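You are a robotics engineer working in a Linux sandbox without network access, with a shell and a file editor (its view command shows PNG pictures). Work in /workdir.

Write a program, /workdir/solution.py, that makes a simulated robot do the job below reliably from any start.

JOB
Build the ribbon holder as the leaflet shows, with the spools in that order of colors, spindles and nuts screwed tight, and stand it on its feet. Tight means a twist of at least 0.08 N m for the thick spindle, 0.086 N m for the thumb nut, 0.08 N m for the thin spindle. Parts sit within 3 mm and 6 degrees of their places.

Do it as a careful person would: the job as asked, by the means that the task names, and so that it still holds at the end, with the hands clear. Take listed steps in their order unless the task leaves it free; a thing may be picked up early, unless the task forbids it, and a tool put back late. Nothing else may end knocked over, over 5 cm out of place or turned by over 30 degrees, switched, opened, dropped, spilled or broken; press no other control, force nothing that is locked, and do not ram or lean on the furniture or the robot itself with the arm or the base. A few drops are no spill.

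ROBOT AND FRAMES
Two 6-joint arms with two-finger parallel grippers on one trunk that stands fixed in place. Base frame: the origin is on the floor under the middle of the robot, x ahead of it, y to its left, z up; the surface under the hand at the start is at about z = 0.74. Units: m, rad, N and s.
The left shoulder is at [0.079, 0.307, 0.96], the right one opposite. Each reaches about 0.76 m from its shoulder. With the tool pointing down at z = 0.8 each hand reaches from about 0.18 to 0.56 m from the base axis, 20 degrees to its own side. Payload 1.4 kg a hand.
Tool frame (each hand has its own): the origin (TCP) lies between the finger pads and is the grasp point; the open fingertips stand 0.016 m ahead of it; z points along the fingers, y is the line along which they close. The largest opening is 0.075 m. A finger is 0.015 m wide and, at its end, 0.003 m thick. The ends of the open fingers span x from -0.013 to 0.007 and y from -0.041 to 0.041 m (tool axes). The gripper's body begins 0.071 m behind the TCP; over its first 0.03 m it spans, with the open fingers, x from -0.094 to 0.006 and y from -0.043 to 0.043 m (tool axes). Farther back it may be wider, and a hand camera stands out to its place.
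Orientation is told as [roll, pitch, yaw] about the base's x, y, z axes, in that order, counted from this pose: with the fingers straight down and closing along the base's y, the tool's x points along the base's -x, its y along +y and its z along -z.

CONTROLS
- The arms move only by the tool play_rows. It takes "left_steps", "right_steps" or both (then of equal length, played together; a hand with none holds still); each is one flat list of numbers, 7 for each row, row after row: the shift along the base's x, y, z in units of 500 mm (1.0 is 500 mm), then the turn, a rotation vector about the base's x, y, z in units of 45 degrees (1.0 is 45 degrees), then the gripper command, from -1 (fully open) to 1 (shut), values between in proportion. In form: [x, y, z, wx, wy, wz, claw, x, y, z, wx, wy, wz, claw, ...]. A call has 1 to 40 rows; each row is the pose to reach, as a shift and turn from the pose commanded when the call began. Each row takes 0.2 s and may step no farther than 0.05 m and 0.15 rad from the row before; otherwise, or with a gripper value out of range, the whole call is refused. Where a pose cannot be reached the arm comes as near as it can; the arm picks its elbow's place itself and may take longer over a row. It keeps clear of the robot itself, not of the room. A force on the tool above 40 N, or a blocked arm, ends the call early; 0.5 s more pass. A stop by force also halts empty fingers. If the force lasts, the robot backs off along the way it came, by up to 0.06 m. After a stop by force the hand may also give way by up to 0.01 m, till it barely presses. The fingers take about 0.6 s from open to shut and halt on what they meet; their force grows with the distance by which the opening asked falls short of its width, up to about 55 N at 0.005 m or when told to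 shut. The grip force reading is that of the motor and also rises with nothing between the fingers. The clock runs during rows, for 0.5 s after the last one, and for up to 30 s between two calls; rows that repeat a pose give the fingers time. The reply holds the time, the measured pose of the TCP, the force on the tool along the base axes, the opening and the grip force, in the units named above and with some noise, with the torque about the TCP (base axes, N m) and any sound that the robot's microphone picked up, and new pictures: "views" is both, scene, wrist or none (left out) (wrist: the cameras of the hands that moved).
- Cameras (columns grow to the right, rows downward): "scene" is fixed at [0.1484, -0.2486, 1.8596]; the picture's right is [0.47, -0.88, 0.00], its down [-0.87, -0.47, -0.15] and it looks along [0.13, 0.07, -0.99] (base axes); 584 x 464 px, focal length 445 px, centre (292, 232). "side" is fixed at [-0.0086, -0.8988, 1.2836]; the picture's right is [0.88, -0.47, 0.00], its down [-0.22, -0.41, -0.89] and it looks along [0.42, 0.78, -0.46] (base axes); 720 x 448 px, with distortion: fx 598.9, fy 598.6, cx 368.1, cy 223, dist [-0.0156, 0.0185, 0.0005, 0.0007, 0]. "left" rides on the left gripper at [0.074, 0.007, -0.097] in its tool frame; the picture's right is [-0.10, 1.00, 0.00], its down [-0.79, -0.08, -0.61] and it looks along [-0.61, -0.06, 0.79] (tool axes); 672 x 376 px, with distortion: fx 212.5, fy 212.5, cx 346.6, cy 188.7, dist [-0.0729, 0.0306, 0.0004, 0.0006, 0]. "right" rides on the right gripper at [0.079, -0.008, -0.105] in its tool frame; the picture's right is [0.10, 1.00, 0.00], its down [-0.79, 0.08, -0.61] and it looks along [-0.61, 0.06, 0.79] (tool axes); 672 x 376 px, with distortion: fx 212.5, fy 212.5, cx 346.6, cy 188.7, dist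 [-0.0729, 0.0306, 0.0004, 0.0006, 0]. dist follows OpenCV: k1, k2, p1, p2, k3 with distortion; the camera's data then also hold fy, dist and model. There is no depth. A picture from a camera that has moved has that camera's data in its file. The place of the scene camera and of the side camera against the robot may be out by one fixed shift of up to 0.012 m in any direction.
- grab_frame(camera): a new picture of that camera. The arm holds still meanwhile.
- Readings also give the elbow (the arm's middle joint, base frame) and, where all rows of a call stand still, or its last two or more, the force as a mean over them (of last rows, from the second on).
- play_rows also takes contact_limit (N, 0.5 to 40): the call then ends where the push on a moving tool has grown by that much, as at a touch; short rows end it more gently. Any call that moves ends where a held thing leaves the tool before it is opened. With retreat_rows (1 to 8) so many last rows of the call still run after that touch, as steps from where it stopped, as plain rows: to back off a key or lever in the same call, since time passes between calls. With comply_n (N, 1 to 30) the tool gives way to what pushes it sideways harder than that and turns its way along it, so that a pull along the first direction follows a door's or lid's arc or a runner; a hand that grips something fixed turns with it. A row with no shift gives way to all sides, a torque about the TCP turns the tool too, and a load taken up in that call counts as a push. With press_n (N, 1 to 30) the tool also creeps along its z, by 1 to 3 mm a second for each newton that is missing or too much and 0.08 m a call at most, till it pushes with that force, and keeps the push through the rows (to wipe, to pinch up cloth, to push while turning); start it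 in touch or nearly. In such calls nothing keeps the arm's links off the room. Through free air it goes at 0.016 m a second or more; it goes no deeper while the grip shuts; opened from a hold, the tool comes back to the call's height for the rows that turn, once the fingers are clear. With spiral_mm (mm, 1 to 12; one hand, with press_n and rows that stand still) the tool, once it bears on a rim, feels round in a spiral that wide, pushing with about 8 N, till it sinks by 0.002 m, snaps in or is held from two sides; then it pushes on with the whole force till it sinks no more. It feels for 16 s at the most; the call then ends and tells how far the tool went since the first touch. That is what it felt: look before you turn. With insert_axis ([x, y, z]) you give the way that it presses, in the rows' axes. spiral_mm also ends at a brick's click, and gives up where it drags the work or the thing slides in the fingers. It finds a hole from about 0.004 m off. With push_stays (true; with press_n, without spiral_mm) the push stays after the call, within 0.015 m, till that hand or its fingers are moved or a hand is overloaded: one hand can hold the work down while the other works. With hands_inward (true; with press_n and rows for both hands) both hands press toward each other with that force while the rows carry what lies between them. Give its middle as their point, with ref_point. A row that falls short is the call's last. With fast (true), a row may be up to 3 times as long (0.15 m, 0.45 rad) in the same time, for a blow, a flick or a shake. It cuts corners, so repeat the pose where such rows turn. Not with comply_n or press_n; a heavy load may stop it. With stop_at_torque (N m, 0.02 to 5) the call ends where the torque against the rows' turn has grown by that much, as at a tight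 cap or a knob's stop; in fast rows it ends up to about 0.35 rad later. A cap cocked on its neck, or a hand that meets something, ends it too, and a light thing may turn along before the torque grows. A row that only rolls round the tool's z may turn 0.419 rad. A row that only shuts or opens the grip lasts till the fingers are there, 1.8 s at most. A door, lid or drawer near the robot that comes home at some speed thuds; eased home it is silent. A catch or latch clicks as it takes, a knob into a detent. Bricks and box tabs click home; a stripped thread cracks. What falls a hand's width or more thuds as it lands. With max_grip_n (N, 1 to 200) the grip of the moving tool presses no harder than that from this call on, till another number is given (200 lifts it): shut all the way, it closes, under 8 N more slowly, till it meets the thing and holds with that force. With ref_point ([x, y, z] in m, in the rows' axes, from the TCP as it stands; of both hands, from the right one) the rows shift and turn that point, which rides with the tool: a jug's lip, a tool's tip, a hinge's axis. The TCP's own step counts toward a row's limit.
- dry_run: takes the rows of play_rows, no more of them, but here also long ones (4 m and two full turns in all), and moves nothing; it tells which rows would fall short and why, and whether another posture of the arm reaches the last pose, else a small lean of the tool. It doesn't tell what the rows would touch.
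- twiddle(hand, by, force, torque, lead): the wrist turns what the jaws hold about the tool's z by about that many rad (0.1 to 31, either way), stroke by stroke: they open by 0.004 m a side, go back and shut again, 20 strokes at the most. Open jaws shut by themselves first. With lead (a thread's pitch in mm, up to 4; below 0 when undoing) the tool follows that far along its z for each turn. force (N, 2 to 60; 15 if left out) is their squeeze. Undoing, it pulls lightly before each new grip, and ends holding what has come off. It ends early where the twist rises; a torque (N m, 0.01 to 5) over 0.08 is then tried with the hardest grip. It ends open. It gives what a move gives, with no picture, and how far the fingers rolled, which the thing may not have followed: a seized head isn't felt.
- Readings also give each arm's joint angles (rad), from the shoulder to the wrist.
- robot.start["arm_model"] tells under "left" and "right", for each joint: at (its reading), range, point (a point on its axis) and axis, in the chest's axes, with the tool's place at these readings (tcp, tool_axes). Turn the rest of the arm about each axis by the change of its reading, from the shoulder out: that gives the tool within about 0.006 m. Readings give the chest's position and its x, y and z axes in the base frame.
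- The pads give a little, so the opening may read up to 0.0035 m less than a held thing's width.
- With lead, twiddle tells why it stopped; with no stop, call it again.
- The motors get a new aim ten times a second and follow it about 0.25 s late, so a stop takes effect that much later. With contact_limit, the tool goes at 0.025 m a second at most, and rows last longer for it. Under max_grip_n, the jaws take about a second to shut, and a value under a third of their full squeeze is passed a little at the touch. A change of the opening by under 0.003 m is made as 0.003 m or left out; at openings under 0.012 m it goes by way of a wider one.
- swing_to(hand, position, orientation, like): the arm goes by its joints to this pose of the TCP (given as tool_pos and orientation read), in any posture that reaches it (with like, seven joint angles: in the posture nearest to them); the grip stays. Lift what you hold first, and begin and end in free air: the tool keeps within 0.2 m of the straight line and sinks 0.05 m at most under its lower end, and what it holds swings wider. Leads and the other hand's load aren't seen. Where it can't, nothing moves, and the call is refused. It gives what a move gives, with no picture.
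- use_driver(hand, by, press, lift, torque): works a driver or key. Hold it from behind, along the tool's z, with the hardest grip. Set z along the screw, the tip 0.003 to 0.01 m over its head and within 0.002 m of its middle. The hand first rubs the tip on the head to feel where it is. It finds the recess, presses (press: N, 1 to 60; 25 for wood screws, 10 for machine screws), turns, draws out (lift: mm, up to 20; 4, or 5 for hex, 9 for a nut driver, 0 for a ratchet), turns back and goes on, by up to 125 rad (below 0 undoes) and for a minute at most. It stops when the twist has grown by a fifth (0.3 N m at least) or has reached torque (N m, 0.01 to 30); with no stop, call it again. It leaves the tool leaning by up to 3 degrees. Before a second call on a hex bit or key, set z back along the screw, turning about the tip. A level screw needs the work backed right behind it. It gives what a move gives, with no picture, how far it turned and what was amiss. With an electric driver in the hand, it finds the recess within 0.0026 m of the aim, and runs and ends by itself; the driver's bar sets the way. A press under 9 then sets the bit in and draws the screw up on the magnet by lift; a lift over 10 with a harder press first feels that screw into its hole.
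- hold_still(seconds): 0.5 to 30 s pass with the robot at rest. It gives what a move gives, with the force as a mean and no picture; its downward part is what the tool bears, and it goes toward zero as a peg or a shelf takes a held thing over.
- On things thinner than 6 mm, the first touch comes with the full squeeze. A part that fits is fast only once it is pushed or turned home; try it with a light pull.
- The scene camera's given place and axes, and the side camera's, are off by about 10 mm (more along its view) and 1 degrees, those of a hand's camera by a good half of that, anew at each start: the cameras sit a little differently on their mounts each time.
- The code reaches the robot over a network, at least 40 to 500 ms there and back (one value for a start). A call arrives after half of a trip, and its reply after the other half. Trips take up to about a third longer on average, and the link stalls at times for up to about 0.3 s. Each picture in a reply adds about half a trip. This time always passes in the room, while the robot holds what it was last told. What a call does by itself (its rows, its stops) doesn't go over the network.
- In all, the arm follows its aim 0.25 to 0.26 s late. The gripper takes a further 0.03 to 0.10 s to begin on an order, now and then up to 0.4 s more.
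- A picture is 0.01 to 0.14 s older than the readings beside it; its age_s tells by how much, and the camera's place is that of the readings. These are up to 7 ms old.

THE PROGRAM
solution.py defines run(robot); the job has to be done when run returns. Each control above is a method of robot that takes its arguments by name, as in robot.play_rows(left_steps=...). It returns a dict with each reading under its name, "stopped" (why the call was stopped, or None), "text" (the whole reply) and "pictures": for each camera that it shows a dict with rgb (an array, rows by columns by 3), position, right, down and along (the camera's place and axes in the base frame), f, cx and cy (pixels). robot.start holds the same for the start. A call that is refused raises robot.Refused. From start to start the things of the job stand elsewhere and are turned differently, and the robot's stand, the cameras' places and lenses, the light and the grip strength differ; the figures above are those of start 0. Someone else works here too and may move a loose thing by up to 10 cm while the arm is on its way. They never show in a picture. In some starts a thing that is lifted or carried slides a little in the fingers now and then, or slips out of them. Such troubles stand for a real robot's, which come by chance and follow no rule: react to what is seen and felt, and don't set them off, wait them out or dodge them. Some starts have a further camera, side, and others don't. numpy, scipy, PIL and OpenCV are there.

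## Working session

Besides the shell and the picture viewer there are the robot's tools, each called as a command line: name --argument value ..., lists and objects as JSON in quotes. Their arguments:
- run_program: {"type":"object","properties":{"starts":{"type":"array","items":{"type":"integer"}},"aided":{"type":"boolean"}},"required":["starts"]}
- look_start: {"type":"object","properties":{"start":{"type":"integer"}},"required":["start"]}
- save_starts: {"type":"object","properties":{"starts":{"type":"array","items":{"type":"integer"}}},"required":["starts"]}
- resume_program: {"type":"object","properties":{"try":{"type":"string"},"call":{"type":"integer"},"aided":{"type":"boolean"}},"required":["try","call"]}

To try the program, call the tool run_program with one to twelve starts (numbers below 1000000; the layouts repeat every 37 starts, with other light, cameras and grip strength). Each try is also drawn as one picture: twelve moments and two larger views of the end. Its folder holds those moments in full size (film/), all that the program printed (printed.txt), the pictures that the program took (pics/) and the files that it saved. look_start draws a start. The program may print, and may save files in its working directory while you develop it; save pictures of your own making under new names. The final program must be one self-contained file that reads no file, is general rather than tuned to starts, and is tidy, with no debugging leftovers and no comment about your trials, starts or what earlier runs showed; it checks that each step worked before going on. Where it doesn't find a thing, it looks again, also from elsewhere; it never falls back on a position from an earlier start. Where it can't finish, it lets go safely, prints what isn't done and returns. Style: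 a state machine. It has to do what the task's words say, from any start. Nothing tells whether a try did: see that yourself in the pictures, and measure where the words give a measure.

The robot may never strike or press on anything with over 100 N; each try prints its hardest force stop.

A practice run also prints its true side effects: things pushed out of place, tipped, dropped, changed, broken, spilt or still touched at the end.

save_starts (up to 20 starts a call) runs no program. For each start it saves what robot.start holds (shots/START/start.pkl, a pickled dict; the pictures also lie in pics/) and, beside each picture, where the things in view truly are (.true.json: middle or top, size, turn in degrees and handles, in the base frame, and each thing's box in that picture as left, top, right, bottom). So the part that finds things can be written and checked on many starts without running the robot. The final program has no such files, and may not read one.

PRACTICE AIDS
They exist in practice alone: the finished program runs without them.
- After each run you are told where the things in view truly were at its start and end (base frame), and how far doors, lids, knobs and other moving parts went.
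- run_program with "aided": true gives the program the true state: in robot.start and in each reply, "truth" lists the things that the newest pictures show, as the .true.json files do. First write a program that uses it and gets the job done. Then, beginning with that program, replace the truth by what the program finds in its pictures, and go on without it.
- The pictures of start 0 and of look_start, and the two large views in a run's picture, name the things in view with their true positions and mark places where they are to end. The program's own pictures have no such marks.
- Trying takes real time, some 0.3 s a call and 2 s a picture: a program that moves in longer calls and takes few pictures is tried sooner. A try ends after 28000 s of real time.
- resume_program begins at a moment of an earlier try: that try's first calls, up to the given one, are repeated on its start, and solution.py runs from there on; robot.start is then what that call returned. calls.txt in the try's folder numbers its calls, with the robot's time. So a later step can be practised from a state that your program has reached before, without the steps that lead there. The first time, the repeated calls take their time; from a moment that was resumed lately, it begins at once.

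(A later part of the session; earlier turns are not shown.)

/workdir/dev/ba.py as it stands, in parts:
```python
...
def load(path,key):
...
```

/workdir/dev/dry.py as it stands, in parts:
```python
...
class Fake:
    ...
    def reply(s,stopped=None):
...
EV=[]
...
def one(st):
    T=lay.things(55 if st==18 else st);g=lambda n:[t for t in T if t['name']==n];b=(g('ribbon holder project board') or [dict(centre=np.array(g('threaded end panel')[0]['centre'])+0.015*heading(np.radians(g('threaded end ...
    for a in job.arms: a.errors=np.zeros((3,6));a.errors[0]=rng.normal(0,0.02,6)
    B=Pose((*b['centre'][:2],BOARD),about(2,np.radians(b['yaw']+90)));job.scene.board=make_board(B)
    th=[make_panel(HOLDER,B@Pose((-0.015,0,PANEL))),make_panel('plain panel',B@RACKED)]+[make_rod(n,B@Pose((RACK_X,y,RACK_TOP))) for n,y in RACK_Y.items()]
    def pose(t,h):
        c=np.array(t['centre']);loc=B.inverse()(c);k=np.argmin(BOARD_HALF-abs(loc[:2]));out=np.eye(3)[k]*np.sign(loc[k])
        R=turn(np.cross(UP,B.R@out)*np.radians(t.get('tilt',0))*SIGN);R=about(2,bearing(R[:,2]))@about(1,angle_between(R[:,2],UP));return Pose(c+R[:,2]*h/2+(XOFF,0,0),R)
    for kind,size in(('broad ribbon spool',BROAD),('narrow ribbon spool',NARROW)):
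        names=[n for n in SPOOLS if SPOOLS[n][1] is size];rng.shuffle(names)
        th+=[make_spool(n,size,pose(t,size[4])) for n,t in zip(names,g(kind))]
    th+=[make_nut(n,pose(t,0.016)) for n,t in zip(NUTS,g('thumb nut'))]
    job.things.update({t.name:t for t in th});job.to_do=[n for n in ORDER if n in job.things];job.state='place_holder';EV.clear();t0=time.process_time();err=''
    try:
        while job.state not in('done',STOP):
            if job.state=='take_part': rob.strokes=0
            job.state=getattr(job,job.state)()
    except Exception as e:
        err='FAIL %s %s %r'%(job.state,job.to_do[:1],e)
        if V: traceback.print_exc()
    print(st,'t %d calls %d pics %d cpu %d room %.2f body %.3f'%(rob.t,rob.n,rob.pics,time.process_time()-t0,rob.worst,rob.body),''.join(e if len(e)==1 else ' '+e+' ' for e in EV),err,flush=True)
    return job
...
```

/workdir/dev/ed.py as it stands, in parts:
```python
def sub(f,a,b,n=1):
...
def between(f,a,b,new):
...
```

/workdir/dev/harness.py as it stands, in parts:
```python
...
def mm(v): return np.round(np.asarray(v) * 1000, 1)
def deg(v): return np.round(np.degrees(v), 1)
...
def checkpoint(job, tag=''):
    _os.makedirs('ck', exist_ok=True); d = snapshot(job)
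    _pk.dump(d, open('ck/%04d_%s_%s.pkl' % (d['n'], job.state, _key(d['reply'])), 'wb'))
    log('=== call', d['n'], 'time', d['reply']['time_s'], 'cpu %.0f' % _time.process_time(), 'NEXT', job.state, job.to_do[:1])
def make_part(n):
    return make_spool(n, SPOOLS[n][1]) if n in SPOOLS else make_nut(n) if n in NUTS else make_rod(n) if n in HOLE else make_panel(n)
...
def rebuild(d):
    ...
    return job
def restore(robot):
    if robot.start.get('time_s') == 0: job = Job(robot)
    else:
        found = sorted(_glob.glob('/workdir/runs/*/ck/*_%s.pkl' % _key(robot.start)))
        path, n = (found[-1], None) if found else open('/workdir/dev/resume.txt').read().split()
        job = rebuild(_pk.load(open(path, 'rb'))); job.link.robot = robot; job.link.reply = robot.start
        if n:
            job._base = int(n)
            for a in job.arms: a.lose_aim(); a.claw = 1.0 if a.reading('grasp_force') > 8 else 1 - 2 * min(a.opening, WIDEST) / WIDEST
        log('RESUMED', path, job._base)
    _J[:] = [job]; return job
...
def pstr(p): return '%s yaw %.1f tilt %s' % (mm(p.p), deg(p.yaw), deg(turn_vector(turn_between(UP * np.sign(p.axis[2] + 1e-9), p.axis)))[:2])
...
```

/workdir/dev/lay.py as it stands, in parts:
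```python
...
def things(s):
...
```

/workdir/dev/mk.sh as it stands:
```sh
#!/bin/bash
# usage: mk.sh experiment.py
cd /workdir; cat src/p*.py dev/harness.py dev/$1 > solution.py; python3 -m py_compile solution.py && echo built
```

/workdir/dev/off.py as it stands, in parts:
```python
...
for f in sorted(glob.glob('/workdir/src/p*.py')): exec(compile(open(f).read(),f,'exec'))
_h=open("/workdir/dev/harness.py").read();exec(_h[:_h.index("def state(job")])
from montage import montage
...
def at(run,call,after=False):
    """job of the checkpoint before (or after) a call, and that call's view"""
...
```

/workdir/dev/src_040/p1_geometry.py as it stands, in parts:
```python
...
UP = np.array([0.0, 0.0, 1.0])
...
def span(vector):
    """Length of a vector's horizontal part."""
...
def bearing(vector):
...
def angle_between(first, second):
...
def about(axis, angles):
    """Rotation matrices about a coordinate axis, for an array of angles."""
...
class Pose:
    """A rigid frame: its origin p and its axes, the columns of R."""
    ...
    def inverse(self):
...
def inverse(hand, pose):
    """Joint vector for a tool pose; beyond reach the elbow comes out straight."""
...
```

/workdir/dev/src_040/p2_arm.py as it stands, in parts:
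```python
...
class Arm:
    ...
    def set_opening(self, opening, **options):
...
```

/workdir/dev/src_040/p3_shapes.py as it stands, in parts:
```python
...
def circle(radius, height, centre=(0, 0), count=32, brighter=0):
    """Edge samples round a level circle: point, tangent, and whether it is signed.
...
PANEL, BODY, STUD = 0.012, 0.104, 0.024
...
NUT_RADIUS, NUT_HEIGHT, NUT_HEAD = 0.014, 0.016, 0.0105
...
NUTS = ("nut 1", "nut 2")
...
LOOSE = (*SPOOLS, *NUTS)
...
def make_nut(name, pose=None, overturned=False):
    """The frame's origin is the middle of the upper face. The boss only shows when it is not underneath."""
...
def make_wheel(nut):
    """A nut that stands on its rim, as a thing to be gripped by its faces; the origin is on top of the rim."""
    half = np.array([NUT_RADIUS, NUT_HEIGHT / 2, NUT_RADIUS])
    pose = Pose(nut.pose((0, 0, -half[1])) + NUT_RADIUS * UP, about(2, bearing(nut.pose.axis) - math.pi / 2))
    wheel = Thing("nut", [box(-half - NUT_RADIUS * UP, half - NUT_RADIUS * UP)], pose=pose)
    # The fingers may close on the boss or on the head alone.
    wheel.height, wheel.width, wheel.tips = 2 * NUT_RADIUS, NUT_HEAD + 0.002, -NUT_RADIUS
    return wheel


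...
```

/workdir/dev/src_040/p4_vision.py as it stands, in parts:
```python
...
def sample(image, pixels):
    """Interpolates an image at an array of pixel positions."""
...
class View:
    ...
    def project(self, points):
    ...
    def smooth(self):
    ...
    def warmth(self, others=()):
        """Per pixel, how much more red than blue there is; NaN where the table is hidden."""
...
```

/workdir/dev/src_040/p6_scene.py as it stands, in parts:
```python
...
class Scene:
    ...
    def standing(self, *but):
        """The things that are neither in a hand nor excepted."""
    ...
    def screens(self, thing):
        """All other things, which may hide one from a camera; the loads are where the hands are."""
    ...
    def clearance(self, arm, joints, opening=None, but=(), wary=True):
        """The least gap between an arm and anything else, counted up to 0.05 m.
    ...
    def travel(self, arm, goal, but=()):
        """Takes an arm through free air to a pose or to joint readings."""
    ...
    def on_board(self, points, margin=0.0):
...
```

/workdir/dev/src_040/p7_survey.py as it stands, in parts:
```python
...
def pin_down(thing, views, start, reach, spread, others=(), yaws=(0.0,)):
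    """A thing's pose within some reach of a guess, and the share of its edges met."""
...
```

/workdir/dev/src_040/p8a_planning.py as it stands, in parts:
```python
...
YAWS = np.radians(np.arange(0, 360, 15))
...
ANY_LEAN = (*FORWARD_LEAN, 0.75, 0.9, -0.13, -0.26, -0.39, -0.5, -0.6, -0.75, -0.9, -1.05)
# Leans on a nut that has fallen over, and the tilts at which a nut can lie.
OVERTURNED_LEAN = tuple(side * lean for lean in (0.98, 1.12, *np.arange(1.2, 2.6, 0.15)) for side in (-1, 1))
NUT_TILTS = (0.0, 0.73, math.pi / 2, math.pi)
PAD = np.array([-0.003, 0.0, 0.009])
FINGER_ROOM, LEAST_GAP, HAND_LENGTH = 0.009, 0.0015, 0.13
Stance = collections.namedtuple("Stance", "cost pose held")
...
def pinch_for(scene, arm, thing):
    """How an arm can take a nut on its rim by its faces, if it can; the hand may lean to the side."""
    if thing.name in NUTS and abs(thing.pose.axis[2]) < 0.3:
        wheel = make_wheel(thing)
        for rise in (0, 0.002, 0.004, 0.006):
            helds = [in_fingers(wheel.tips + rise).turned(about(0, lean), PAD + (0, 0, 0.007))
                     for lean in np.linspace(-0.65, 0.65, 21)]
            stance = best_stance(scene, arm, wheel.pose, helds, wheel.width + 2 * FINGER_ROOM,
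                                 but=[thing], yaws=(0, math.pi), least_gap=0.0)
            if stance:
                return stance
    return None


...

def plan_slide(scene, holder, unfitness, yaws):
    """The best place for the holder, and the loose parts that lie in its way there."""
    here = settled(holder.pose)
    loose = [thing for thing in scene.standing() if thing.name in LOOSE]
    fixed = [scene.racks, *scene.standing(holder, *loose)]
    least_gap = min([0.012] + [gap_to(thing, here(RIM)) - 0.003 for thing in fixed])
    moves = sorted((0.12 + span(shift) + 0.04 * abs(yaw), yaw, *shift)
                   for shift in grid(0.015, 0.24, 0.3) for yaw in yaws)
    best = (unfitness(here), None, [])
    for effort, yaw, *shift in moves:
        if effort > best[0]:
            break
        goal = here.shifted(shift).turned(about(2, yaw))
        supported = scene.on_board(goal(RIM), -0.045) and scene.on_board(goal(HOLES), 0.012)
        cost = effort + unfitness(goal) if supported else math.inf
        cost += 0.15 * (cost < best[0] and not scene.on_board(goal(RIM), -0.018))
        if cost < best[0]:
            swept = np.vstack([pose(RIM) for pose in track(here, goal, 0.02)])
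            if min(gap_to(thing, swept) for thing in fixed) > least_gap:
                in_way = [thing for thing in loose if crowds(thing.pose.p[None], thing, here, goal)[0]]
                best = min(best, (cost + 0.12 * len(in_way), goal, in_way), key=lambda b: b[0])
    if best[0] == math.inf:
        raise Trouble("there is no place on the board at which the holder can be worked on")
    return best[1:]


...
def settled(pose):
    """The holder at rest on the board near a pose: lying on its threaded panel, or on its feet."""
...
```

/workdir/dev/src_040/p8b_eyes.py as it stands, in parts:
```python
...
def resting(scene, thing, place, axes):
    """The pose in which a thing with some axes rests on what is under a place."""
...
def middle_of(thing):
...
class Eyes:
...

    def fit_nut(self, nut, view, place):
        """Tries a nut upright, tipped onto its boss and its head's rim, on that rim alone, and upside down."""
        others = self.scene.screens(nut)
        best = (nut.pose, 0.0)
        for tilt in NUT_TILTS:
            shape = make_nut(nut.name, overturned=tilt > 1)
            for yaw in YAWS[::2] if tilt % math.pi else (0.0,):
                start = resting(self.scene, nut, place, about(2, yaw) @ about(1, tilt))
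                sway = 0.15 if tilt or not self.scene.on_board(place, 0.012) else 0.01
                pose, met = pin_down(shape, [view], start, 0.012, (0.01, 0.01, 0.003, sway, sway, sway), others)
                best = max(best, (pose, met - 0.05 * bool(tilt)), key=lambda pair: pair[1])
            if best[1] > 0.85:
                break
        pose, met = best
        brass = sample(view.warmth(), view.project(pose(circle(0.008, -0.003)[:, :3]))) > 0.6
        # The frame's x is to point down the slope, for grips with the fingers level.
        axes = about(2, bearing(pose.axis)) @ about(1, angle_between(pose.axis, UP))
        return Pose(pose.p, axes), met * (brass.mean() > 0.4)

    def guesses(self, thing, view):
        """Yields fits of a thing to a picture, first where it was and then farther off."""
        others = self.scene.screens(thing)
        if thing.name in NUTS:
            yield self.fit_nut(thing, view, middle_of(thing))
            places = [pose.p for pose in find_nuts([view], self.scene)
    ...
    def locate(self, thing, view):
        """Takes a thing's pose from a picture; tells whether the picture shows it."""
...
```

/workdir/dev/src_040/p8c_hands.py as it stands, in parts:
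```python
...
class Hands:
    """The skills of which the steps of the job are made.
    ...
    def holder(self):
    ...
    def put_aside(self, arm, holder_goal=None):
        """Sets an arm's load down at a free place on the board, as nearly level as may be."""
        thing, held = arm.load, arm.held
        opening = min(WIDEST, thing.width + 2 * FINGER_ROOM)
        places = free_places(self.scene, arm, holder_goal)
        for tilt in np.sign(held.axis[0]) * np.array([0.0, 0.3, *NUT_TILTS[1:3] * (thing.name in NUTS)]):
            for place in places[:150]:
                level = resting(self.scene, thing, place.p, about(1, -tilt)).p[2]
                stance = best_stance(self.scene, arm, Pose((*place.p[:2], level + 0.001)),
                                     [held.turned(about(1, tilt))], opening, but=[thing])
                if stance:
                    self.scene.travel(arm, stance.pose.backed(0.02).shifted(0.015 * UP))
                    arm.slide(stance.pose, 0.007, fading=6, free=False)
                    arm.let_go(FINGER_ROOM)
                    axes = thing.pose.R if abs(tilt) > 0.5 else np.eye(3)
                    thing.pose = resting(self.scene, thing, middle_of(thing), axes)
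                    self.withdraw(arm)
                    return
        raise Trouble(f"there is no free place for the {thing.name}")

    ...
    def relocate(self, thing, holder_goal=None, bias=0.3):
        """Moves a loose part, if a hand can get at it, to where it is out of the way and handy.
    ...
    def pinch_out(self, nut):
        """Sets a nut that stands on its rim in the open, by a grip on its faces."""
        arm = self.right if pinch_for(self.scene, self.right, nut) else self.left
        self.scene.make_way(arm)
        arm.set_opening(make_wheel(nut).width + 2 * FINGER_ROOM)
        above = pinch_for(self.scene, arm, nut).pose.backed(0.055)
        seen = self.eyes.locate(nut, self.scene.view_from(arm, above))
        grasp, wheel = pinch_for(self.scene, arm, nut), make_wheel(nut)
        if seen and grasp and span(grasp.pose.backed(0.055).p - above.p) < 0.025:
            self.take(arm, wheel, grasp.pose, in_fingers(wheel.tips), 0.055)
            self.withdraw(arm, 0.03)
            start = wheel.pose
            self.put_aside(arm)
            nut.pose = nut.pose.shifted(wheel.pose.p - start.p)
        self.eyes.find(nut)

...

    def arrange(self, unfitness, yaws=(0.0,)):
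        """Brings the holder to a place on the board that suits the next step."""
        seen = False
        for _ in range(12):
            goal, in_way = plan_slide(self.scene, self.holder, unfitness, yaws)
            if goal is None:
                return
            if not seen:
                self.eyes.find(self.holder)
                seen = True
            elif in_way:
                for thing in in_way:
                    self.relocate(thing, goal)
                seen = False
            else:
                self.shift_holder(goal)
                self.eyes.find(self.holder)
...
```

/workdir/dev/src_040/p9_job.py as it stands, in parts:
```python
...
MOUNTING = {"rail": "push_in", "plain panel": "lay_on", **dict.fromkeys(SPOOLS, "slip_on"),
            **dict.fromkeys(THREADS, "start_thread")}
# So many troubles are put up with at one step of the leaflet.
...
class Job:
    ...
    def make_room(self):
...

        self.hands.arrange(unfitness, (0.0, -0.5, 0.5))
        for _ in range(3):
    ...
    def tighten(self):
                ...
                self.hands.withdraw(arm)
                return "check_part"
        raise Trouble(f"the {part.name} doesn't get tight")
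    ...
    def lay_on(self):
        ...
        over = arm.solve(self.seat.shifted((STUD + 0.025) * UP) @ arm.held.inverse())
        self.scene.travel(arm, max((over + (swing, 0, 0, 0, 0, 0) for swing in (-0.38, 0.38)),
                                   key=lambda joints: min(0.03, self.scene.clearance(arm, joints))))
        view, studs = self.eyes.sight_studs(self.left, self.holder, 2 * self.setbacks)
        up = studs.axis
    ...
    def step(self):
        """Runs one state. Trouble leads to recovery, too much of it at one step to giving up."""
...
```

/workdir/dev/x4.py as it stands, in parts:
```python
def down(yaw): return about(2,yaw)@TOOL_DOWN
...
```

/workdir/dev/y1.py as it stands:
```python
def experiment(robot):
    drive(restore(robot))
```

View /tmp/a.png

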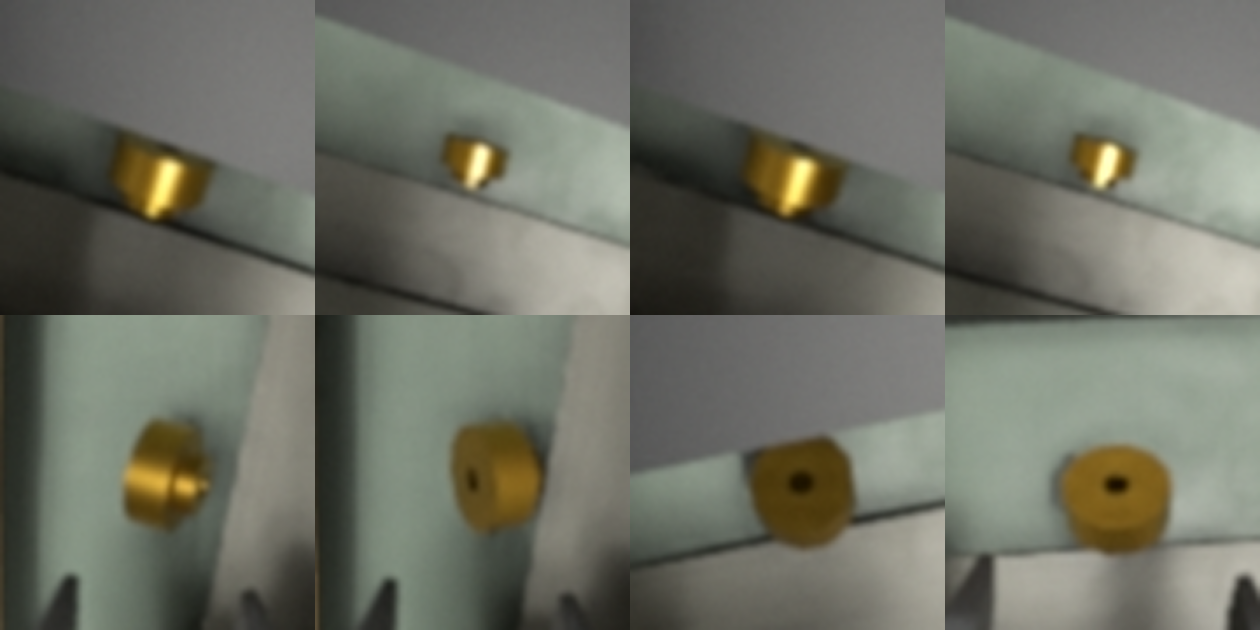

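```bash
cd /workdir/dev; cat > e1.py <<'EOF'
from ed import *
sub('p3_shapes.py', 'NUT_HEAD + 0.002, -NUT_RADIUS', 'NUT_HEIGHT - 0.002, -NUT_RADIUS')
sub('p8a_planning.py', '''# Leans on a nut that has fallen over, and the tilts at which a nut can lie.''', '''# Leans on a nut that has fallen over, the tilts at which a nut can lie, and those from which it settles into them.''')
sub('p8a_planning.py', '''NUT_TILTS = (0.0, 0.73, math.pi / 2, math.pi)
''', '''NUT_TILTS = (0.0, 0.73, math.pi / 2, math.pi)
RELEASE_TILTS = (0.0, 0.3, 0.73, 1.0, math.pi / 2, 1.85)
''')
sub('p8a_planning.py', '''wheel.width + 2 * FINGER_ROOM,
                                 but=[thing]''', '''PINCH_OPENING,
                                 but=[thing]''')
sub('p8a_planning.py', '''FINGER_ROOM, LEAST_GAP, HAND_LENGTH = 0.009, 0.0015, 0.13''', '''FINGER_ROOM, LEAST_GAP, HAND_LENGTH, PINCH_OPENING = 0.009, 0.0015, 0.13, 0.03''')
sub('p8c_hands.py', '''arm.set_opening(make_wheel(nut).width + 2 * FINGER_ROOM)''', '''arm.set_opening(PINCH_OPENING)''')
sub('p8c_hands.py', '''np.array([0.0, 0.3, *NUT_TILTS[1:3] * (thing.name in NUTS)]):''', '''np.array(RELEASE_TILTS if thing.name in NUTS else RELEASE_TILTS[:2]):''')
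sub('p8a_planning.py', '''def plan_slide(scene, holder, unfitness, yaws):
    """The best place for the holder, and the loose parts that lie in its way there."""
    here = settled(holder.pose)
    loose = [thing for thing in scene.standing() if thing.name in LOOSE]''', '''def plan_slide(scene, holder, unfitness, yaws, stuck):
    """The best place for the holder, and the loose parts that lie in its way there; `stuck` ones are to stay."""
    here = settled(holder.pose)
    loose = [thing for thing in scene.standing(*stuck) if thing.name in LOOSE]''')
sub('p8c_hands.py', '''    def arrange(self, unfitness, yaws=(0.0,)):
        """Brings the holder to a place on the board that suits the next step."""
        seen = False
        for _ in range(12):
            goal, in_way = plan_slide(self.scene, self.holder, unfitness, yaws)
''', '''    def arrange(self, unfitness, yaws, stuck=()):
        """Brings the holder to a place on the board that suits the next step, round the parts that are stuck."""
        seen, tried = False, []
        for _ in range(14):
            stuck = [*stuck, *(thing for thing in tried if tried.count(thing) > 1)]
            goal, in_way = plan_slide(self.scene, self.holder, unfitness, yaws, stuck)
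''')
sub('p8c_hands.py', '''                    self.relocate(thing, goal)
                seen = False
''', '''                    self.relocate(thing, goal)
                seen, tried = False, tried + in_way
''')
sub('p9_job.py', '''self.hands.arrange(unfitness, (0.0, -0.5, 0.5))''', '''self.hands.arrange(unfitness, (0.0, -0.5, 0.5), [self.part])''')
sub('p9_job.py', '''        self.scene.travel(arm, max((over + (swing, 0, 0, 0, 0, 0) for swing in (-0.38, 0.38)),
                                   key=lambda joints: min(0.03, self.scene.clearance(arm, joints))))
''', '''        aside = [over + (-0.38, -drawn_in, drawn_in, 0, 0, 0) for drawn_in in np.arange(0, 0.55, 0.1)]
        self.scene.travel(arm, max(aside, key=lambda joints: min(0.025, self.scene.clearance(arm, joints))))
''')
between('p8b_eyes.py', '    def fit_nut(', '        # The frame', '''    def fit_nut(self, nut, view, place):
        """Tries a nut upright, tipped onto its boss and its head's rim, on that rim alone, and upside down.

        The less a nut has to have turned since it was last seen, the likelier.
        From straight above, the first and the last way look alike.
        """
        others, best = self.scene.screens(nut), (nut.pose, 0.0)
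        steep = angle_between(view.camera.p - place, UP) < 0.3
        on_edge = self.scene.on_board(place, -0.019) and not self.scene.on_board(place, 0.012)
        for tilt in NUT_TILTS:
            change = abs(tilt - angle_between(nut.pose.axis, UP))
            if best[1] > 0.85 or (steep and change > 2.6):
                continue
            shape = make_nut(nut.name, overturned=tilt > 1)
            for yaw in YAWS[::2] if tilt % math.pi else (0.0,):
                start = resting(self.scene, nut, place, about(2, yaw) @ about(1, tilt))
                sway = 0.15 if tilt % math.pi or on_edge else 0.01
                pose, met = pin_down(shape, [view], start, 0.012, (0.01, 0.01, 0.003, sway, sway, sway), others)
                best = max(best, (pose, met - min(0.09, 0.06 * change)), key=lambda pair: pair[1])
        pose, met = best
        face = view.project(pose(circle(0.008, -0.003)[:, :3]))
        glare = sample(view.smooth(), face)[:, 0] > 245
        brass = sample(view.warmth(), face) > np.where(glare, 0.2, 0.6)
''')
EOF
python3 e1.py; sed -n '/def fit_nut/,/def guesses/p' ../src/p8b_eyes.py; cat > t.py <<'EOF'
from off import *
for call in (627,653,657,660,673,689,699,705,757,762):
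    job,v=at('040_start212',call);nut=job.things['nut 1']
    T=min([t for t in v.truth if 'nut' in t['name']],key=lambda t:span(np.array(t['centre'])-(0.45,-0.25,0)))
    place=np.array(T['centre'])+(0.011,0.017,0);out=[]
    for tilt in (0,math.pi):
        nut.pose=resting(job.scene,nut,place,about(1,tilt));pose,met=job.eyes.fit_nut(nut,v,place)
        out.append('believed %d -> %d met %.2f'%(deg(tilt),deg(angle_between(pose.axis,UP)),met))
    print(call,T['tilt'],'sight %.2f'%angle_between(v.camera.p-place,UP),out)
for call in (687,693,697):
    job,v=at('040_start214',call);nut=job.things['nut 2'];print(job.eyes.locate(nut,v),pstr(nut.pose),mm(job.scene.board.pose.inverse()(nut.pose.p)))
for call in (838,844,858,864,877,890,897,1005):
    job,v=at('040_start209',call);nut=job.things['nut 2'];pose,met=job.eyes.fit_nut(nut,v,middle_of(nut));print(call,pstr(pose),pose.axis,met)
EOF
python3 t.py
```

```text
    def fit_nut(self, nut, view, place):
        """Tries a nut upright, tipped onto its boss and its head's rim, on that rim alone, and upside down.

        The less a nut has to have turned since it was last seen, the likelier.
        From straight above, the first and the last way look alike.
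        """
        others, best = self.scene.screens(nut), (nut.pose, 0.0)
        steep = angle_between(view.camera.p - place, UP) < 0.3
        on_edge = self.scene.on_board(place, -0.019) and not self.scene.on_board(place, 0.012)
        for tilt in NUT_TILTS:
            change = abs(tilt - angle_between(nut.pose.axis, UP))
            if best[1] > 0.85 or (steep and change > 2.6):
                continue
            shape = make_nut(nut.name, overturned=tilt > 1)
            for yaw in YAWS[::2] if tilt % math.pi else (0.0,):
                start = resting(self.scene, nut, place, about(2, yaw) @ about(1, tilt))
                sway = 0.15 if tilt % math.pi or on_edge else 0.01
                pose, met = pin_down(shape, [view], start, 0.012, (0.01, 0.01, 0.003, sway, sway, sway), others)
                best = max(best, (pose, met - min(0.09, 0.06 * change)), key=lambda pair: pair[1])
        pose, met = best
        face = view.project(pose(circle(0.008, -0.003)[:, :3]))
        glare = sample(view.smooth(), face)[:, 0] > 245
        brass = sample(view.warmth(), face) > np.where(glare, 0.2, 0.6)
        # The frame's x is to point down the slope, for grips with the fingers level.
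        axes = about(2, bearing(pose.axis)) @ about(1, angle_between(pose.axis, UP))
        return Pose(pose.p, axes), met * (brass.mean() > 0.4)

    def guesses(self, thing, view):
627 0 sight 0.42 ['believed 0 -> 0 met 0.81', 'believed 180 -> 0 met 0.72']
653 180 sight 0.48 ['believed 0 -> 180 met 0.85', 'believed 180 -> 180 met 0.94']
657 180 sight 0.11 ['believed 0 -> 0 met 0.00', 'believed 180 -> 180 met 0.00']
660 180 sight 0.26 ['believed 0 -> 0 met 0.81', 'believed 180 -> 180 met 0.90']
673 180 sight 0.09 ['believed 0 -> 0 met 1.00', 'believed 180 -> 180 met 0.76']
689 180 sight 0.09 ['believed 0 -> 0 met 1.00', 'believed 180 -> 180 met 0.00']
699 180 sight 0.43 ['believed 0 -> 179 met 0.82', 'believed 180 -> 179 met 0.91']
705 180 sight 0.25 ['believed 0 -> 0 met 0.81', 'believed 180 -> 180 met 0.81']
757 180 sight 0.25 ['believed 0 -> 0 met 0.83', 'believed 180 -> 179 met 0.85']
762 180 sight 0.19 ['believed 0 -> 0 met 0.79', 'believed 180 -> 180 met 0.75']
True [ 289.  -165.6  754.8] yaw 144.7 tilt [-0. -0.] [-212.6 -149.3    5.8]
True [ 289.2 -166.5  754.6] yaw -169.3 tilt [ 0. -0.] [-212.4 -150.2    5.6]
True [ 288.6 -165.5  754.7] yaw -163.9 tilt [ 0. -0.] [-213.  -149.2    5.7]
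838 [ 206.  -191.8  753.4] yaw -90.3 tilt [89.8 -0.4] [-0.0049 -1.      0.003 ] 0.5195698309519851
844 [ 190.1 -181.3  753.6] yaw 4.0 tilt [-6.2 89.3] [-0.9976 -0.0689 -0.0091] 0.6752455066276607
858 [ 199.7 -191.3  753. ] yaw -89.3 tilt [88.8  1.1] [ 0.0129 -0.9997  0.0216] 0.44551577689793104
864 [ 190.7 -182.3  753.6] yaw 3.8 tilt [-6.  89.3] [-0.9977 -0.0669 -0.0084] 0.7022725336546878
877 [ 192.2 -181.1  752.9] yaw -177.0 tilt [  4.7 -89.4] [-0.9986 -0.0525  0.0089] 0.7380313694135235
890 [ 197.4 -180.6  755.9] yaw -175.0 tilt [  3.6 -41.7] [-0.6643 -0.0577  0.7452] 0.8167238936945727
897 [ 198.5 -179.1  755.3] yaw -178.4 tilt [  1.2 -41.7] [-0.6653 -0.019   0.7464] 0.700057227027906
1005 [ 199.4 -178.4  755.1] yaw -176.9 tilt [  2.3 -41.8] [-0.6663 -0.0363  0.7448] 0.9146936765444811
```

```bash
cd /workdir/dev; cat > e1.py <<'EOF'
from ed import *
sub('p8b_eyes.py', '''                best = max(best, (pose, met - min(0.09, 0.06 * change)), key=lambda pair: pair[1])
''', '''                doubt = np.clip(0.06 * change, 0.05 * bool(tilt % math.pi), 0.09)
                best = max(best, (pose, met - doubt), key=lambda pair: pair[1])
''')
sub('p8b_eyes.py', '''[:, 0] > 245
        brass = sample(view.warmth(), face) > np.where(glare, 0.2, 0.6)''', '''[:, 0] > 220
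        brass = sample(view.warmth(), face) > np.where(glare, 0.2, 0.6)''')
EOF
python3 e1.py; python3 t.py | sed -n 3,7p
cat > t4.py <<'EOF'
# dry run from a checkpoint, with a nut that falls into its nearest way of lying
import sys; sys.argv=sys.argv[:1]+['x','y']+sys.argv[1:]
from dry import *
import dry,pickle
_h=open("/workdir/dev/harness.py").read();exec(_h[_h.index('def make_part'):_h.index("def restore")])
def start(run,call,state):
    c=sorted(glob.glob(f'/workdir/runs/{run}/ck/{call:04d}_{state}*.pkl'))[0];d=pickle.load(open(c,'rb'));job=rebuild(d);rob=Fake()
    for a in job.arms: rob.cmd[a.hand]=a.aim;rob.w[a.hand]=a.opening
    job.link.robot=rob;job.link.reply=rob.reply();return job,rob
def tilt_of(p): return np.degrees(angle_between(p.axis,UP))
_pa=Hands.put_aside
def put_aside(s,arm,*a):
    th=arm.load;t0=time.process_time();rel=np.degrees(angle_between(arm.held.axis,-UP));_pa(s,arm,*a)
    if th.name in NUTS:
        t=tilt_of(th.pose);new=0 if t<36 else 0.73 if t<71 else math.pi/2 if t<112 else math.pi
        th.pose=resting(s.scene,th,middle_of(th),about(2,bearing(th.pose.axis))@about(1,new))
        print('   put',arm.hand,'rel %.0f'%rel,'released at %.0f'%t,'->',np.degrees(new),mm(th.pose.p),'cpu %.0f'%(time.process_time()-t0),flush=True)
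Hands.put_aside=put_aside
def go(job,rob,until):
    EV.clear()
    while job.state!='done' and not until(job):
        if job.state=='take_part': rob.strokes=0
        s=job.state;job.step();print(s,'->',job.state,job.to_do[:1],EV,flush=True);EV.clear()
what=sys.argv[3]
if what=='212':
  for xy in ((0.467,-0.172),(0.33,-0.25),(0.52,0.05),(0.3,0.12)):
    job,rob=start('040_start212',649,'take_part');n=job.things['nut 1'];n.pose=resting(job.scene,n,np.array((*xy,0.75)),about(1,math.pi));print(xy)
    go(job,rob,lambda j:j.state=='start_thread')
if what=='214':
    job,rob=start('040_start214',688,'take_part');n=job.things['nut 2'];n.pose=Pose(n.pose.p);go(job,rob,lambda j:j.state=='start_thread')
if what=='217':
    job,rob=start('040_start217',523,'lay_on');rob.want=PANEL;go(job,rob,lambda j:j.state=='check_part')
EOF
(timeout 550 python3 t4.py 212 > /tmp/o1 2>&1 &) ; timeout 250 python3 t4.py 214; timeout 200 python3 t4.py 217; sleep 100; cat /tmp/o1
```

```text
657 180 sight 0.11 ['believed 0 -> 0 met 1.00', 'believed 180 -> 180 met 0.76']
660 180 sight 0.26 ['believed 0 -> 0 met 0.81', 'believed 180 -> 180 met 0.90']
673 180 sight 0.09 ['believed 0 -> 0 met 1.00', 'believed 180 -> 180 met 0.76']
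689 180 sight 0.09 ['believed 0 -> 0 met 1.00', 'believed 180 -> 180 met 0.76']
699 180 sight 0.43 ['believed 0 -> 179 met 0.82', 'believed 180 -> 179 met 0.91']
take_part -> make_room ['nut 2'] []
   put right rel 7 released at 0 -> 0.0 [ 337. -167.  765.] cpu 0
make_room -> place_holder ['nut 2'] ['r-lead(0.39,0.01,-101)', 'R', 'ROOM']
place_holder -> take_part ['nut 2'] ['r-lead(0.38,-0.05,-136)']
take_part -> start_thread ['nut 2'] []
lay_on -> check_part ['plain panel'] []
(0.467, -0.172)
   put right rel 146 released at 106 -> 90.0 [ 469. -177.  763.] cpu 4
   put right rel 95 released at 57 -> 41.8259190445501 [ 467. -178.  766.] cpu 4
   put right rel 43 released at 0 -> 0.0 [ 469. -178.  765.] cpu 0
take_part -> start_thread ['nut 1'] ['R', 'R', 'R']
(0.33, -0.25)
   put right rel 146 released at 106 -> 90.0 [ 337. -244.  763.] cpu 6
   put right rel 95 released at 57 -> 41.8259190445501 [ 337. -246.  766.] cpu 6
   put right rel 43 released at 0 -> 0.0 [ 337. -244.  765.] cpu 1
take_part -> start_thread ['nut 1'] ['R', 'R', 'R']
```

```bash
sleep 60; cat /tmp/o1; cd /workdir/dev && ./mk.sh y1.py
```

```text
(0.467, -0.172)
   put right rel 146 released at 106 -> 90.0 [ 469. -177.  763.] cpu 4
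   put right rel 95 released at 57 -> 41.8259190445501 [ 467. -178.  766.] cpu 4
   put right rel 43 released at 0 -> 0.0 [ 469. -178.  765.] cpu 0
take_part -> start_thread ['nut 1'] ['R', 'R', 'R']
(0.33, -0.25)
   put right rel 146 released at 106 -> 90.0 [ 337. -244.  763.] cpu 6
   put right rel 95 released at 57 -> 41.8259190445501 [ 337. -246.  766.] cpu 6
   put right rel 43 released at 0 -> 0.0 [ 337. -244.  765.] cpu 1
take_part -> start_thread ['nut 1'] ['R', 'R', 'R']
(0.52, 0.05)
   put left rel 138 released at 106 -> 90.0 [307.  54. 763.] cpu 9
   put left rel 103 released at 57 -> 41.8259190445501 [276.  84. 766.] cpu 7
   put right rel 43 released at 0 -> 0.0 [ 289. -187.  765.] cpu 3
take_part -> start_thread ['nut 1'] ['L', 'L', 'R']
built
```

resume_program --try "040_start212" --call 649 --aided true

```text
start 212: the program ran to its end; ended at 2665 s after 240 calls; force stops 0; side effects: none; picture: runs/041_start212/film.png
truly, at the start (base frame, m): threaded end panel middle [0.385, -0.181, 0.755], turned -90.0 degrees; broad ribbon spool middle [0.202, -0.127, 0.764], turned -97.0 degrees; broad ribbon spool middle [0.504, -0.154, 0.765], turned 175.0 degrees; broad ribbon spool middle [0.346, 0.238, 0.765], turned 89.0 degrees; narrow ribbon spool middle [0.502, -0.023, 0.759], turned 43.0 degrees; narrow ribbon spool middle [0.238, 0.222, 0.759], turned -105.0 degrees; narrow ribbon spool middle [0.452, 0.243, 0.759], turned 27.0 degrees; narrow ribbon spool middle [0.525, 0.164, 0.759], turned -82.0 degrees; narrow ribbon spool middle [0.232, 0.075, 0.759], turned -80.0 degrees; cross rail middle [0.275, -0.541, 0.815], turned -90.0 degrees; plain end panel middle [0.405, -0.481, 0.794], turned -90.0 degrees;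 thick spindle middle [0.275, -0.441, 0.822], turned -90.0 degrees; thumb nut middle [0.475, -0.343, 0.757], turned -49.0 degrees; thin spindle middle [0.275, -0.491, 0.822], turned -90.0 degrees; thumb nut middle [0.348, -0.612, 0.757], turned -49.0 degrees; ribbon holder project board middle [0.4, -0.181, 0.752], turned -90.0 degrees
truly, at the end (base frame, m): threaded end panel middle [0.257, -0.229, 0.794], turned 105.0 degrees; broad ribbon spool middle [0.269, -0.185, 0.801], turned -75.0 degrees; broad ribbon spool middle [0.301, -0.177, 0.801], turned -74.0 degrees; broad ribbon spool middle [0.333, -0.168, 0.801], turned -75.0 degrees; narrow ribbon spool middle [0.283, -0.264, 0.801], turned -75.0 degrees; narrow ribbon spool middle [0.302, -0.258, 0.801], turned -75.0 degrees; narrow ribbon spool middle [0.322, -0.253, 0.801], turned 104.0 degrees; narrow ribbon spool middle [0.341, -0.249, 0.801], turned -75.0 degrees; narrow ribbon spool middle [0.361, -0.243, 0.801], turned 105.0 degrees; cross rail middle [0.314, -0.215, 0.763], turned 104.0 degrees; plain end panel middle [0.37, -0.2, 0.794], turned -75.0 degrees; thick spindle middle [0.31, -0.174, 0.802], turned -75.0 degrees; thumb nut middle [0.393, -0.235, 0.802], turned 105.0 degrees; thin spindle middle [0.33, -0.251, 0.802], turned 105.0 degrees; thumb nut middle [0.373, -0.158, 0.802], turned 105.0 degrees; ribbon holder project board middle [0.401, -0.181, 0.752], turned -90.0 degrees
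take_part: the right hand can't get at the nut 1.
```

```bash
cd /workdir; head -32 runs/041_start212/notes.txt | cut -c1-200; grep -B6 -A3 "TROUBLE" runs/040_start195/notes.txt | cut -c1-220 | tail -22; grep -B3 -A4 "fingers missed" runs/040_start192/notes.txt runs/040_start212/notes.txt -h | cut -c1-200
```

```text
RESUMED /workdir/runs/040_start212/ck/0649_take_part_01914.9_0.324_-0.079.pkl 649
  [653] locate r nut 1 True [ 466.3 -171.3  761.3] yaw 32.4 tilt [-0.  0.] 0.38/68 0.33/66 0.87/69 TRUE [ 457 -188  757] y34.0 t180
  [656] locate r nut 1 True [ 466.4 -170.3  747.7] yaw 32.9 tilt [-0.  0.] 0.44/72 0.25/67 0.93/69 TRUE [ 457 -188  757] y34.0 t180
!!! [656] TROUBLE take_part ['nut 1'] the right hand can't get at the nut 1
=== call 656 time 1936.2 cpu 6 NEXT recover ['nut 1']
=== call 656 time 1936.2 cpu 6 NEXT place_holder ['nut 1']
=== call 656 time 1936.2 cpu 6 NEXT take_part ['nut 1']
  [660] locate r nut 1 True [ 466.5 -171.9  748.8] yaw -143.5 tilt [ 0.  -0.1] 0.36/77 0.16/64 0.88/67 TRUE [ 457 -188  757] y34.0 t180
  [662] grip r nut 1 t 1978.7 [ 465.7 -170.2  772.6] yaw 81.4 tilt [33.4 -5. ] roll 103.0 aim-p [ 0.7 -0.4  0. ] open 26.0 F [ 1.  -0.5  0.6] Mz -0.02
  [666] let go t 1996.7 [ 446.4 -184.7  770.1] yaw -163.9 tilt [ 10.6 -37.2] roll 2.9 aim-p [ 0.2  1.  -2.1] open 46.0 F [-0.6 -0.6 -0.1] Mz -0.04
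  [670] locate r nut 1 True [ 465.5 -177.   761.7] yaw 16.2 tilt [-25.1  86.1] 0.28/65 0.45/65 0.47/70 TRUE [ 448 -197  763] y105.0 t90
  [672] grip r nut 1 t 2025.2 [ 456.6 -179.6  769.1] yaw -163.8 tilt [ 1.3 -4.2] roll 3.0 aim-p [0.2 0.1 0.8] open 26.8 F [-0.1 -0.6 -0.3] Mz -0.04
  [676] let go t 2039.2 [ 453.3 -182.2  766.8] yaw -164.9 tilt [  9.6 -35.3] roll 3.8 aim-p [4.3 1.3 1.6] open 45.9 F [-0.8  0.4 -0.4] Mz 0.0
  [680] locate r nut 1 True [ 448.4 -183.7  763.8] yaw 19.3 tilt [-0.  0.] 0.93/58 TRUE [ 437 -201  757] y71.0 t0
  [683] locate r nut 1 True [ 447.6 -183.4  764.1] yaw 44.5 tilt [-0.  0.] 0.98/59 TRUE [ 437 -201  757] y71.0 t0
  [686] grip r nut 1 t 2067.6 [ 442.6 -185.2  765.5] yaw -165.6 tilt [-0.3  0.6] roll 4.5 aim-p [0.1 0.1 0.3] open 27.0 F [0.6 0.6 0.6] Mz -0.01
  [690] let go t 2079.0 [ 456.  -172.   771.1] yaw 90.2 tilt [-0.7  0.1] roll 104.4 aim-p [-2.2 -0.9 -3.8] open 46.0 F [-0.7 -0.5 -0.4] Mz -0.01
  [694] locate r nut 1 True [ 455.3 -178.8  763.6] yaw -80.1 tilt [0. 0.] 0.97/59 TRUE [ 446 -196  757] y-33.0 t0
  [696] grip r nut 1 t 2093.7 [ 454.5 -174.6  769.1] yaw 84.8 tilt [-0.  0.] roll 109.4 aim-p [ 0.5 -0.8  0. ] open 26.8 F [-1.6 -1.7 -0.2] Mz -0.02
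=== call 697 time 2096.0 cpu 59 NEXT start_thread ['nut 1']
  [700] gauge nut 1 [-4.2 -0.5  7. ] axis [-0.0155  0.0006 -0.9999] 0.97/36 0.95/39
  [700] locate r threaded panel True [330.8 -79.2 761.7] yaw -99.6 tilt [-0.5  0.4] 0.82/152 TRUE [326 -89 755] y167.0 t0
  [701] settled [-1.  -0.8  0.2] [-0.5  0.3 -0.1]
  [703] peck [-2.4 -4.4] sunk -1.7 landed [-1.5 -4.2] drift [0.4 0.1]
  [705] peck [0. 0.] sunk 5.6 landed [-0.8 -0.4] drift [0.4 0.1]
  [706] stroke False t 2134.6 [368.3 -87.3 907.3] yaw 103.0 tilt [-1.   0.7] roll 107.7 aim-p [  0.2  -1.5 -11. ] open 26.2 F [-0.2 -0.2  6. ] Mz 0.03
        threaded  [326 -90 755] y167.0 t0 | thumb nut [ 364 -106  891] y-5.0 t1 | thumb nut [ 348 -612  757] y-49.0 t0
  [707] locate r threaded panel True [330.6 -78.7 761.9] yaw -99.5 tilt [-0.4  0.2] 0.70/234 0.70/234 TRUE [326 -90 755] y167.0 t0
=== call 707 time 2136.3 cpu 63 NEXT tighten ['nut 1']
  [710] grip r nut 1 t 2143.4 [373.3 -93.4 901.6] yaw -29.4 tilt [-0.9  0. ] roll -108.2 aim-p [-1.6 -0.2 -2.4] open 26.8 F [0.5 0.8 0.4] Mz -0.03
  [712] stroke False t 2151.8 [369.5 -87.4 899.3] yaw 102.6 tilt [ 1.1 -0.5] roll 107.4 aim-p [ -1.5  -2.3 -31.7] open 26.8 F [-1.3 -2.9 13.7] Mz 0.03
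        threaded  [327 -89 755] y168.0 t1 | thumb nut [ 365 -103  890] y124.0 t1 | thumb nut [ 348 -612  757] y-49.0 t0
=== call 717 time 1947.6 cpu 187 NEXT check_part ['nut 1']
  [720] locate r threaded panel True [ 386.5 -132.5  761.7] yaw -95.6 tilt [0.4 0.6] 0.84/115 TRUE [ 399 -137  755] y173.0 t0
  [720] height nut 1 0.5 0.89/56
=== call 720 time 1952.7 cpu 187 NEXT place_holder ['nut 2']
=== call 720 time 1952.7 cpu 187 NEXT take_part ['nut 2']
  [723] locate r nut 2 True [ 579.7 -449.4  760.6] yaw 119.7 tilt [-0.1 -0. ] 0.27/70 0.31/72 0.57/69 TRUE [ 590 -457  757] y-152.0 t0
!!! [723] TROUBLE take_part ['nut 2'] the right hand can't get at the nut 2
=== call 723 time 1961.7 cpu 190 NEXT recover ['nut 2']
=== call 723 time 1961.7 cpu 190 NEXT place_holder ['nut 2']
=== call 723 time 1961.7 cpu 190 NEXT take_part ['nut 2']
  [726] locate r nut 2 True [ 578.2 -450.3  760.3] yaw 123.3 tilt [-0. -0.] 0.88/59 TRUE [ 590 -457  757] y-152.0 t0
  [729] grip r nut 2 t 1979.2 [ 574.8 -452.6  760.4] yaw -86.5 tilt [-15.1   0.1] roll -98.8 aim-p [-0.1  0.2 -0.1] open 27.0 F [ 2.  -0.2 -1. ] Mz -0.04
  [734] let go t 1997.9 [ 510.6 -291.9  779.8] yaw 119.6 tilt [11.9  9.3] roll 54.1 aim-p [ -4.8   0.9 -13.9] open 46.0 F [-5.2  0.3  0.3] Mz -0.01
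   [735] SAYS ['right hand out of reach, approached as far as the arm can: row 2 (row 2: joint 4 at its end (1 is at the shoulder); short by 0.008 m and 0.052 rad)']
!!! [735] TROUBLE take_part ['nut 2'] a pose was out of the right arm's reach
=== call 735 time 1998.9 cpu 198 NEXT recover ['nut 2']
=== call 735 time 1998.9 cpu 198 NEXT place_holder ['nut 2']
=== call 735 time 1998.9 cpu 198 NEXT take_part ['nut 2']
=== call 370 time 1149.3 cpu 121 NEXT place_holder ['teal']
=== call 370 time 1149.3 cpu 121 NEXT take_part ['teal']
  [374] locate l teal True [372.5 171.2 769. ] yaw 0.0 tilt [0. 0.]  TRUE [379 167 759] y155.0 t0
!!! [377] TROUBLE take_part ['teal'] the fingers missed the teal
=== call 377 time 1176.7 cpu 124 NEXT recover ['teal']
=== call 378 time 1179.3 cpu 124 NEXT place_holder ['teal']
=== call 378 time 1179.3 cpu 124 NEXT take_part ['teal']
  [381] locate l teal True [390.8 106.2 769. ] yaw 0.0 tilt [0. 0.]  TRUE [398 103 759] y152.0 t0
--
=== call 356 time 1033.9 cpu 124 NEXT place_holder ['orange']
=== call 356 time 1033.9 cpu 124 NEXT take_part ['orange']
  [359] locate r orange True [319.3  56.1 769. ] yaw 0.0 tilt [0. 0.]  TRUE [321  46 759] y-166.0 t0
!!! [362] TROUBLE take_part ['orange'] the fingers missed the orange
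=== call 362 time 1054.4 cpu 125 NEXT recover ['orange']
=== call 363 time 1056.9 cpu 125 NEXT place_holder ['orange']
=== call 363 time 1056.9 cpu 125 NEXT take_part ['orange']
  [366] locate r orange True [265.6  71.1 769. ] yaw 0.0 tilt [0. 0.]  TRUE [269  63 759] y-165.0 t0
```

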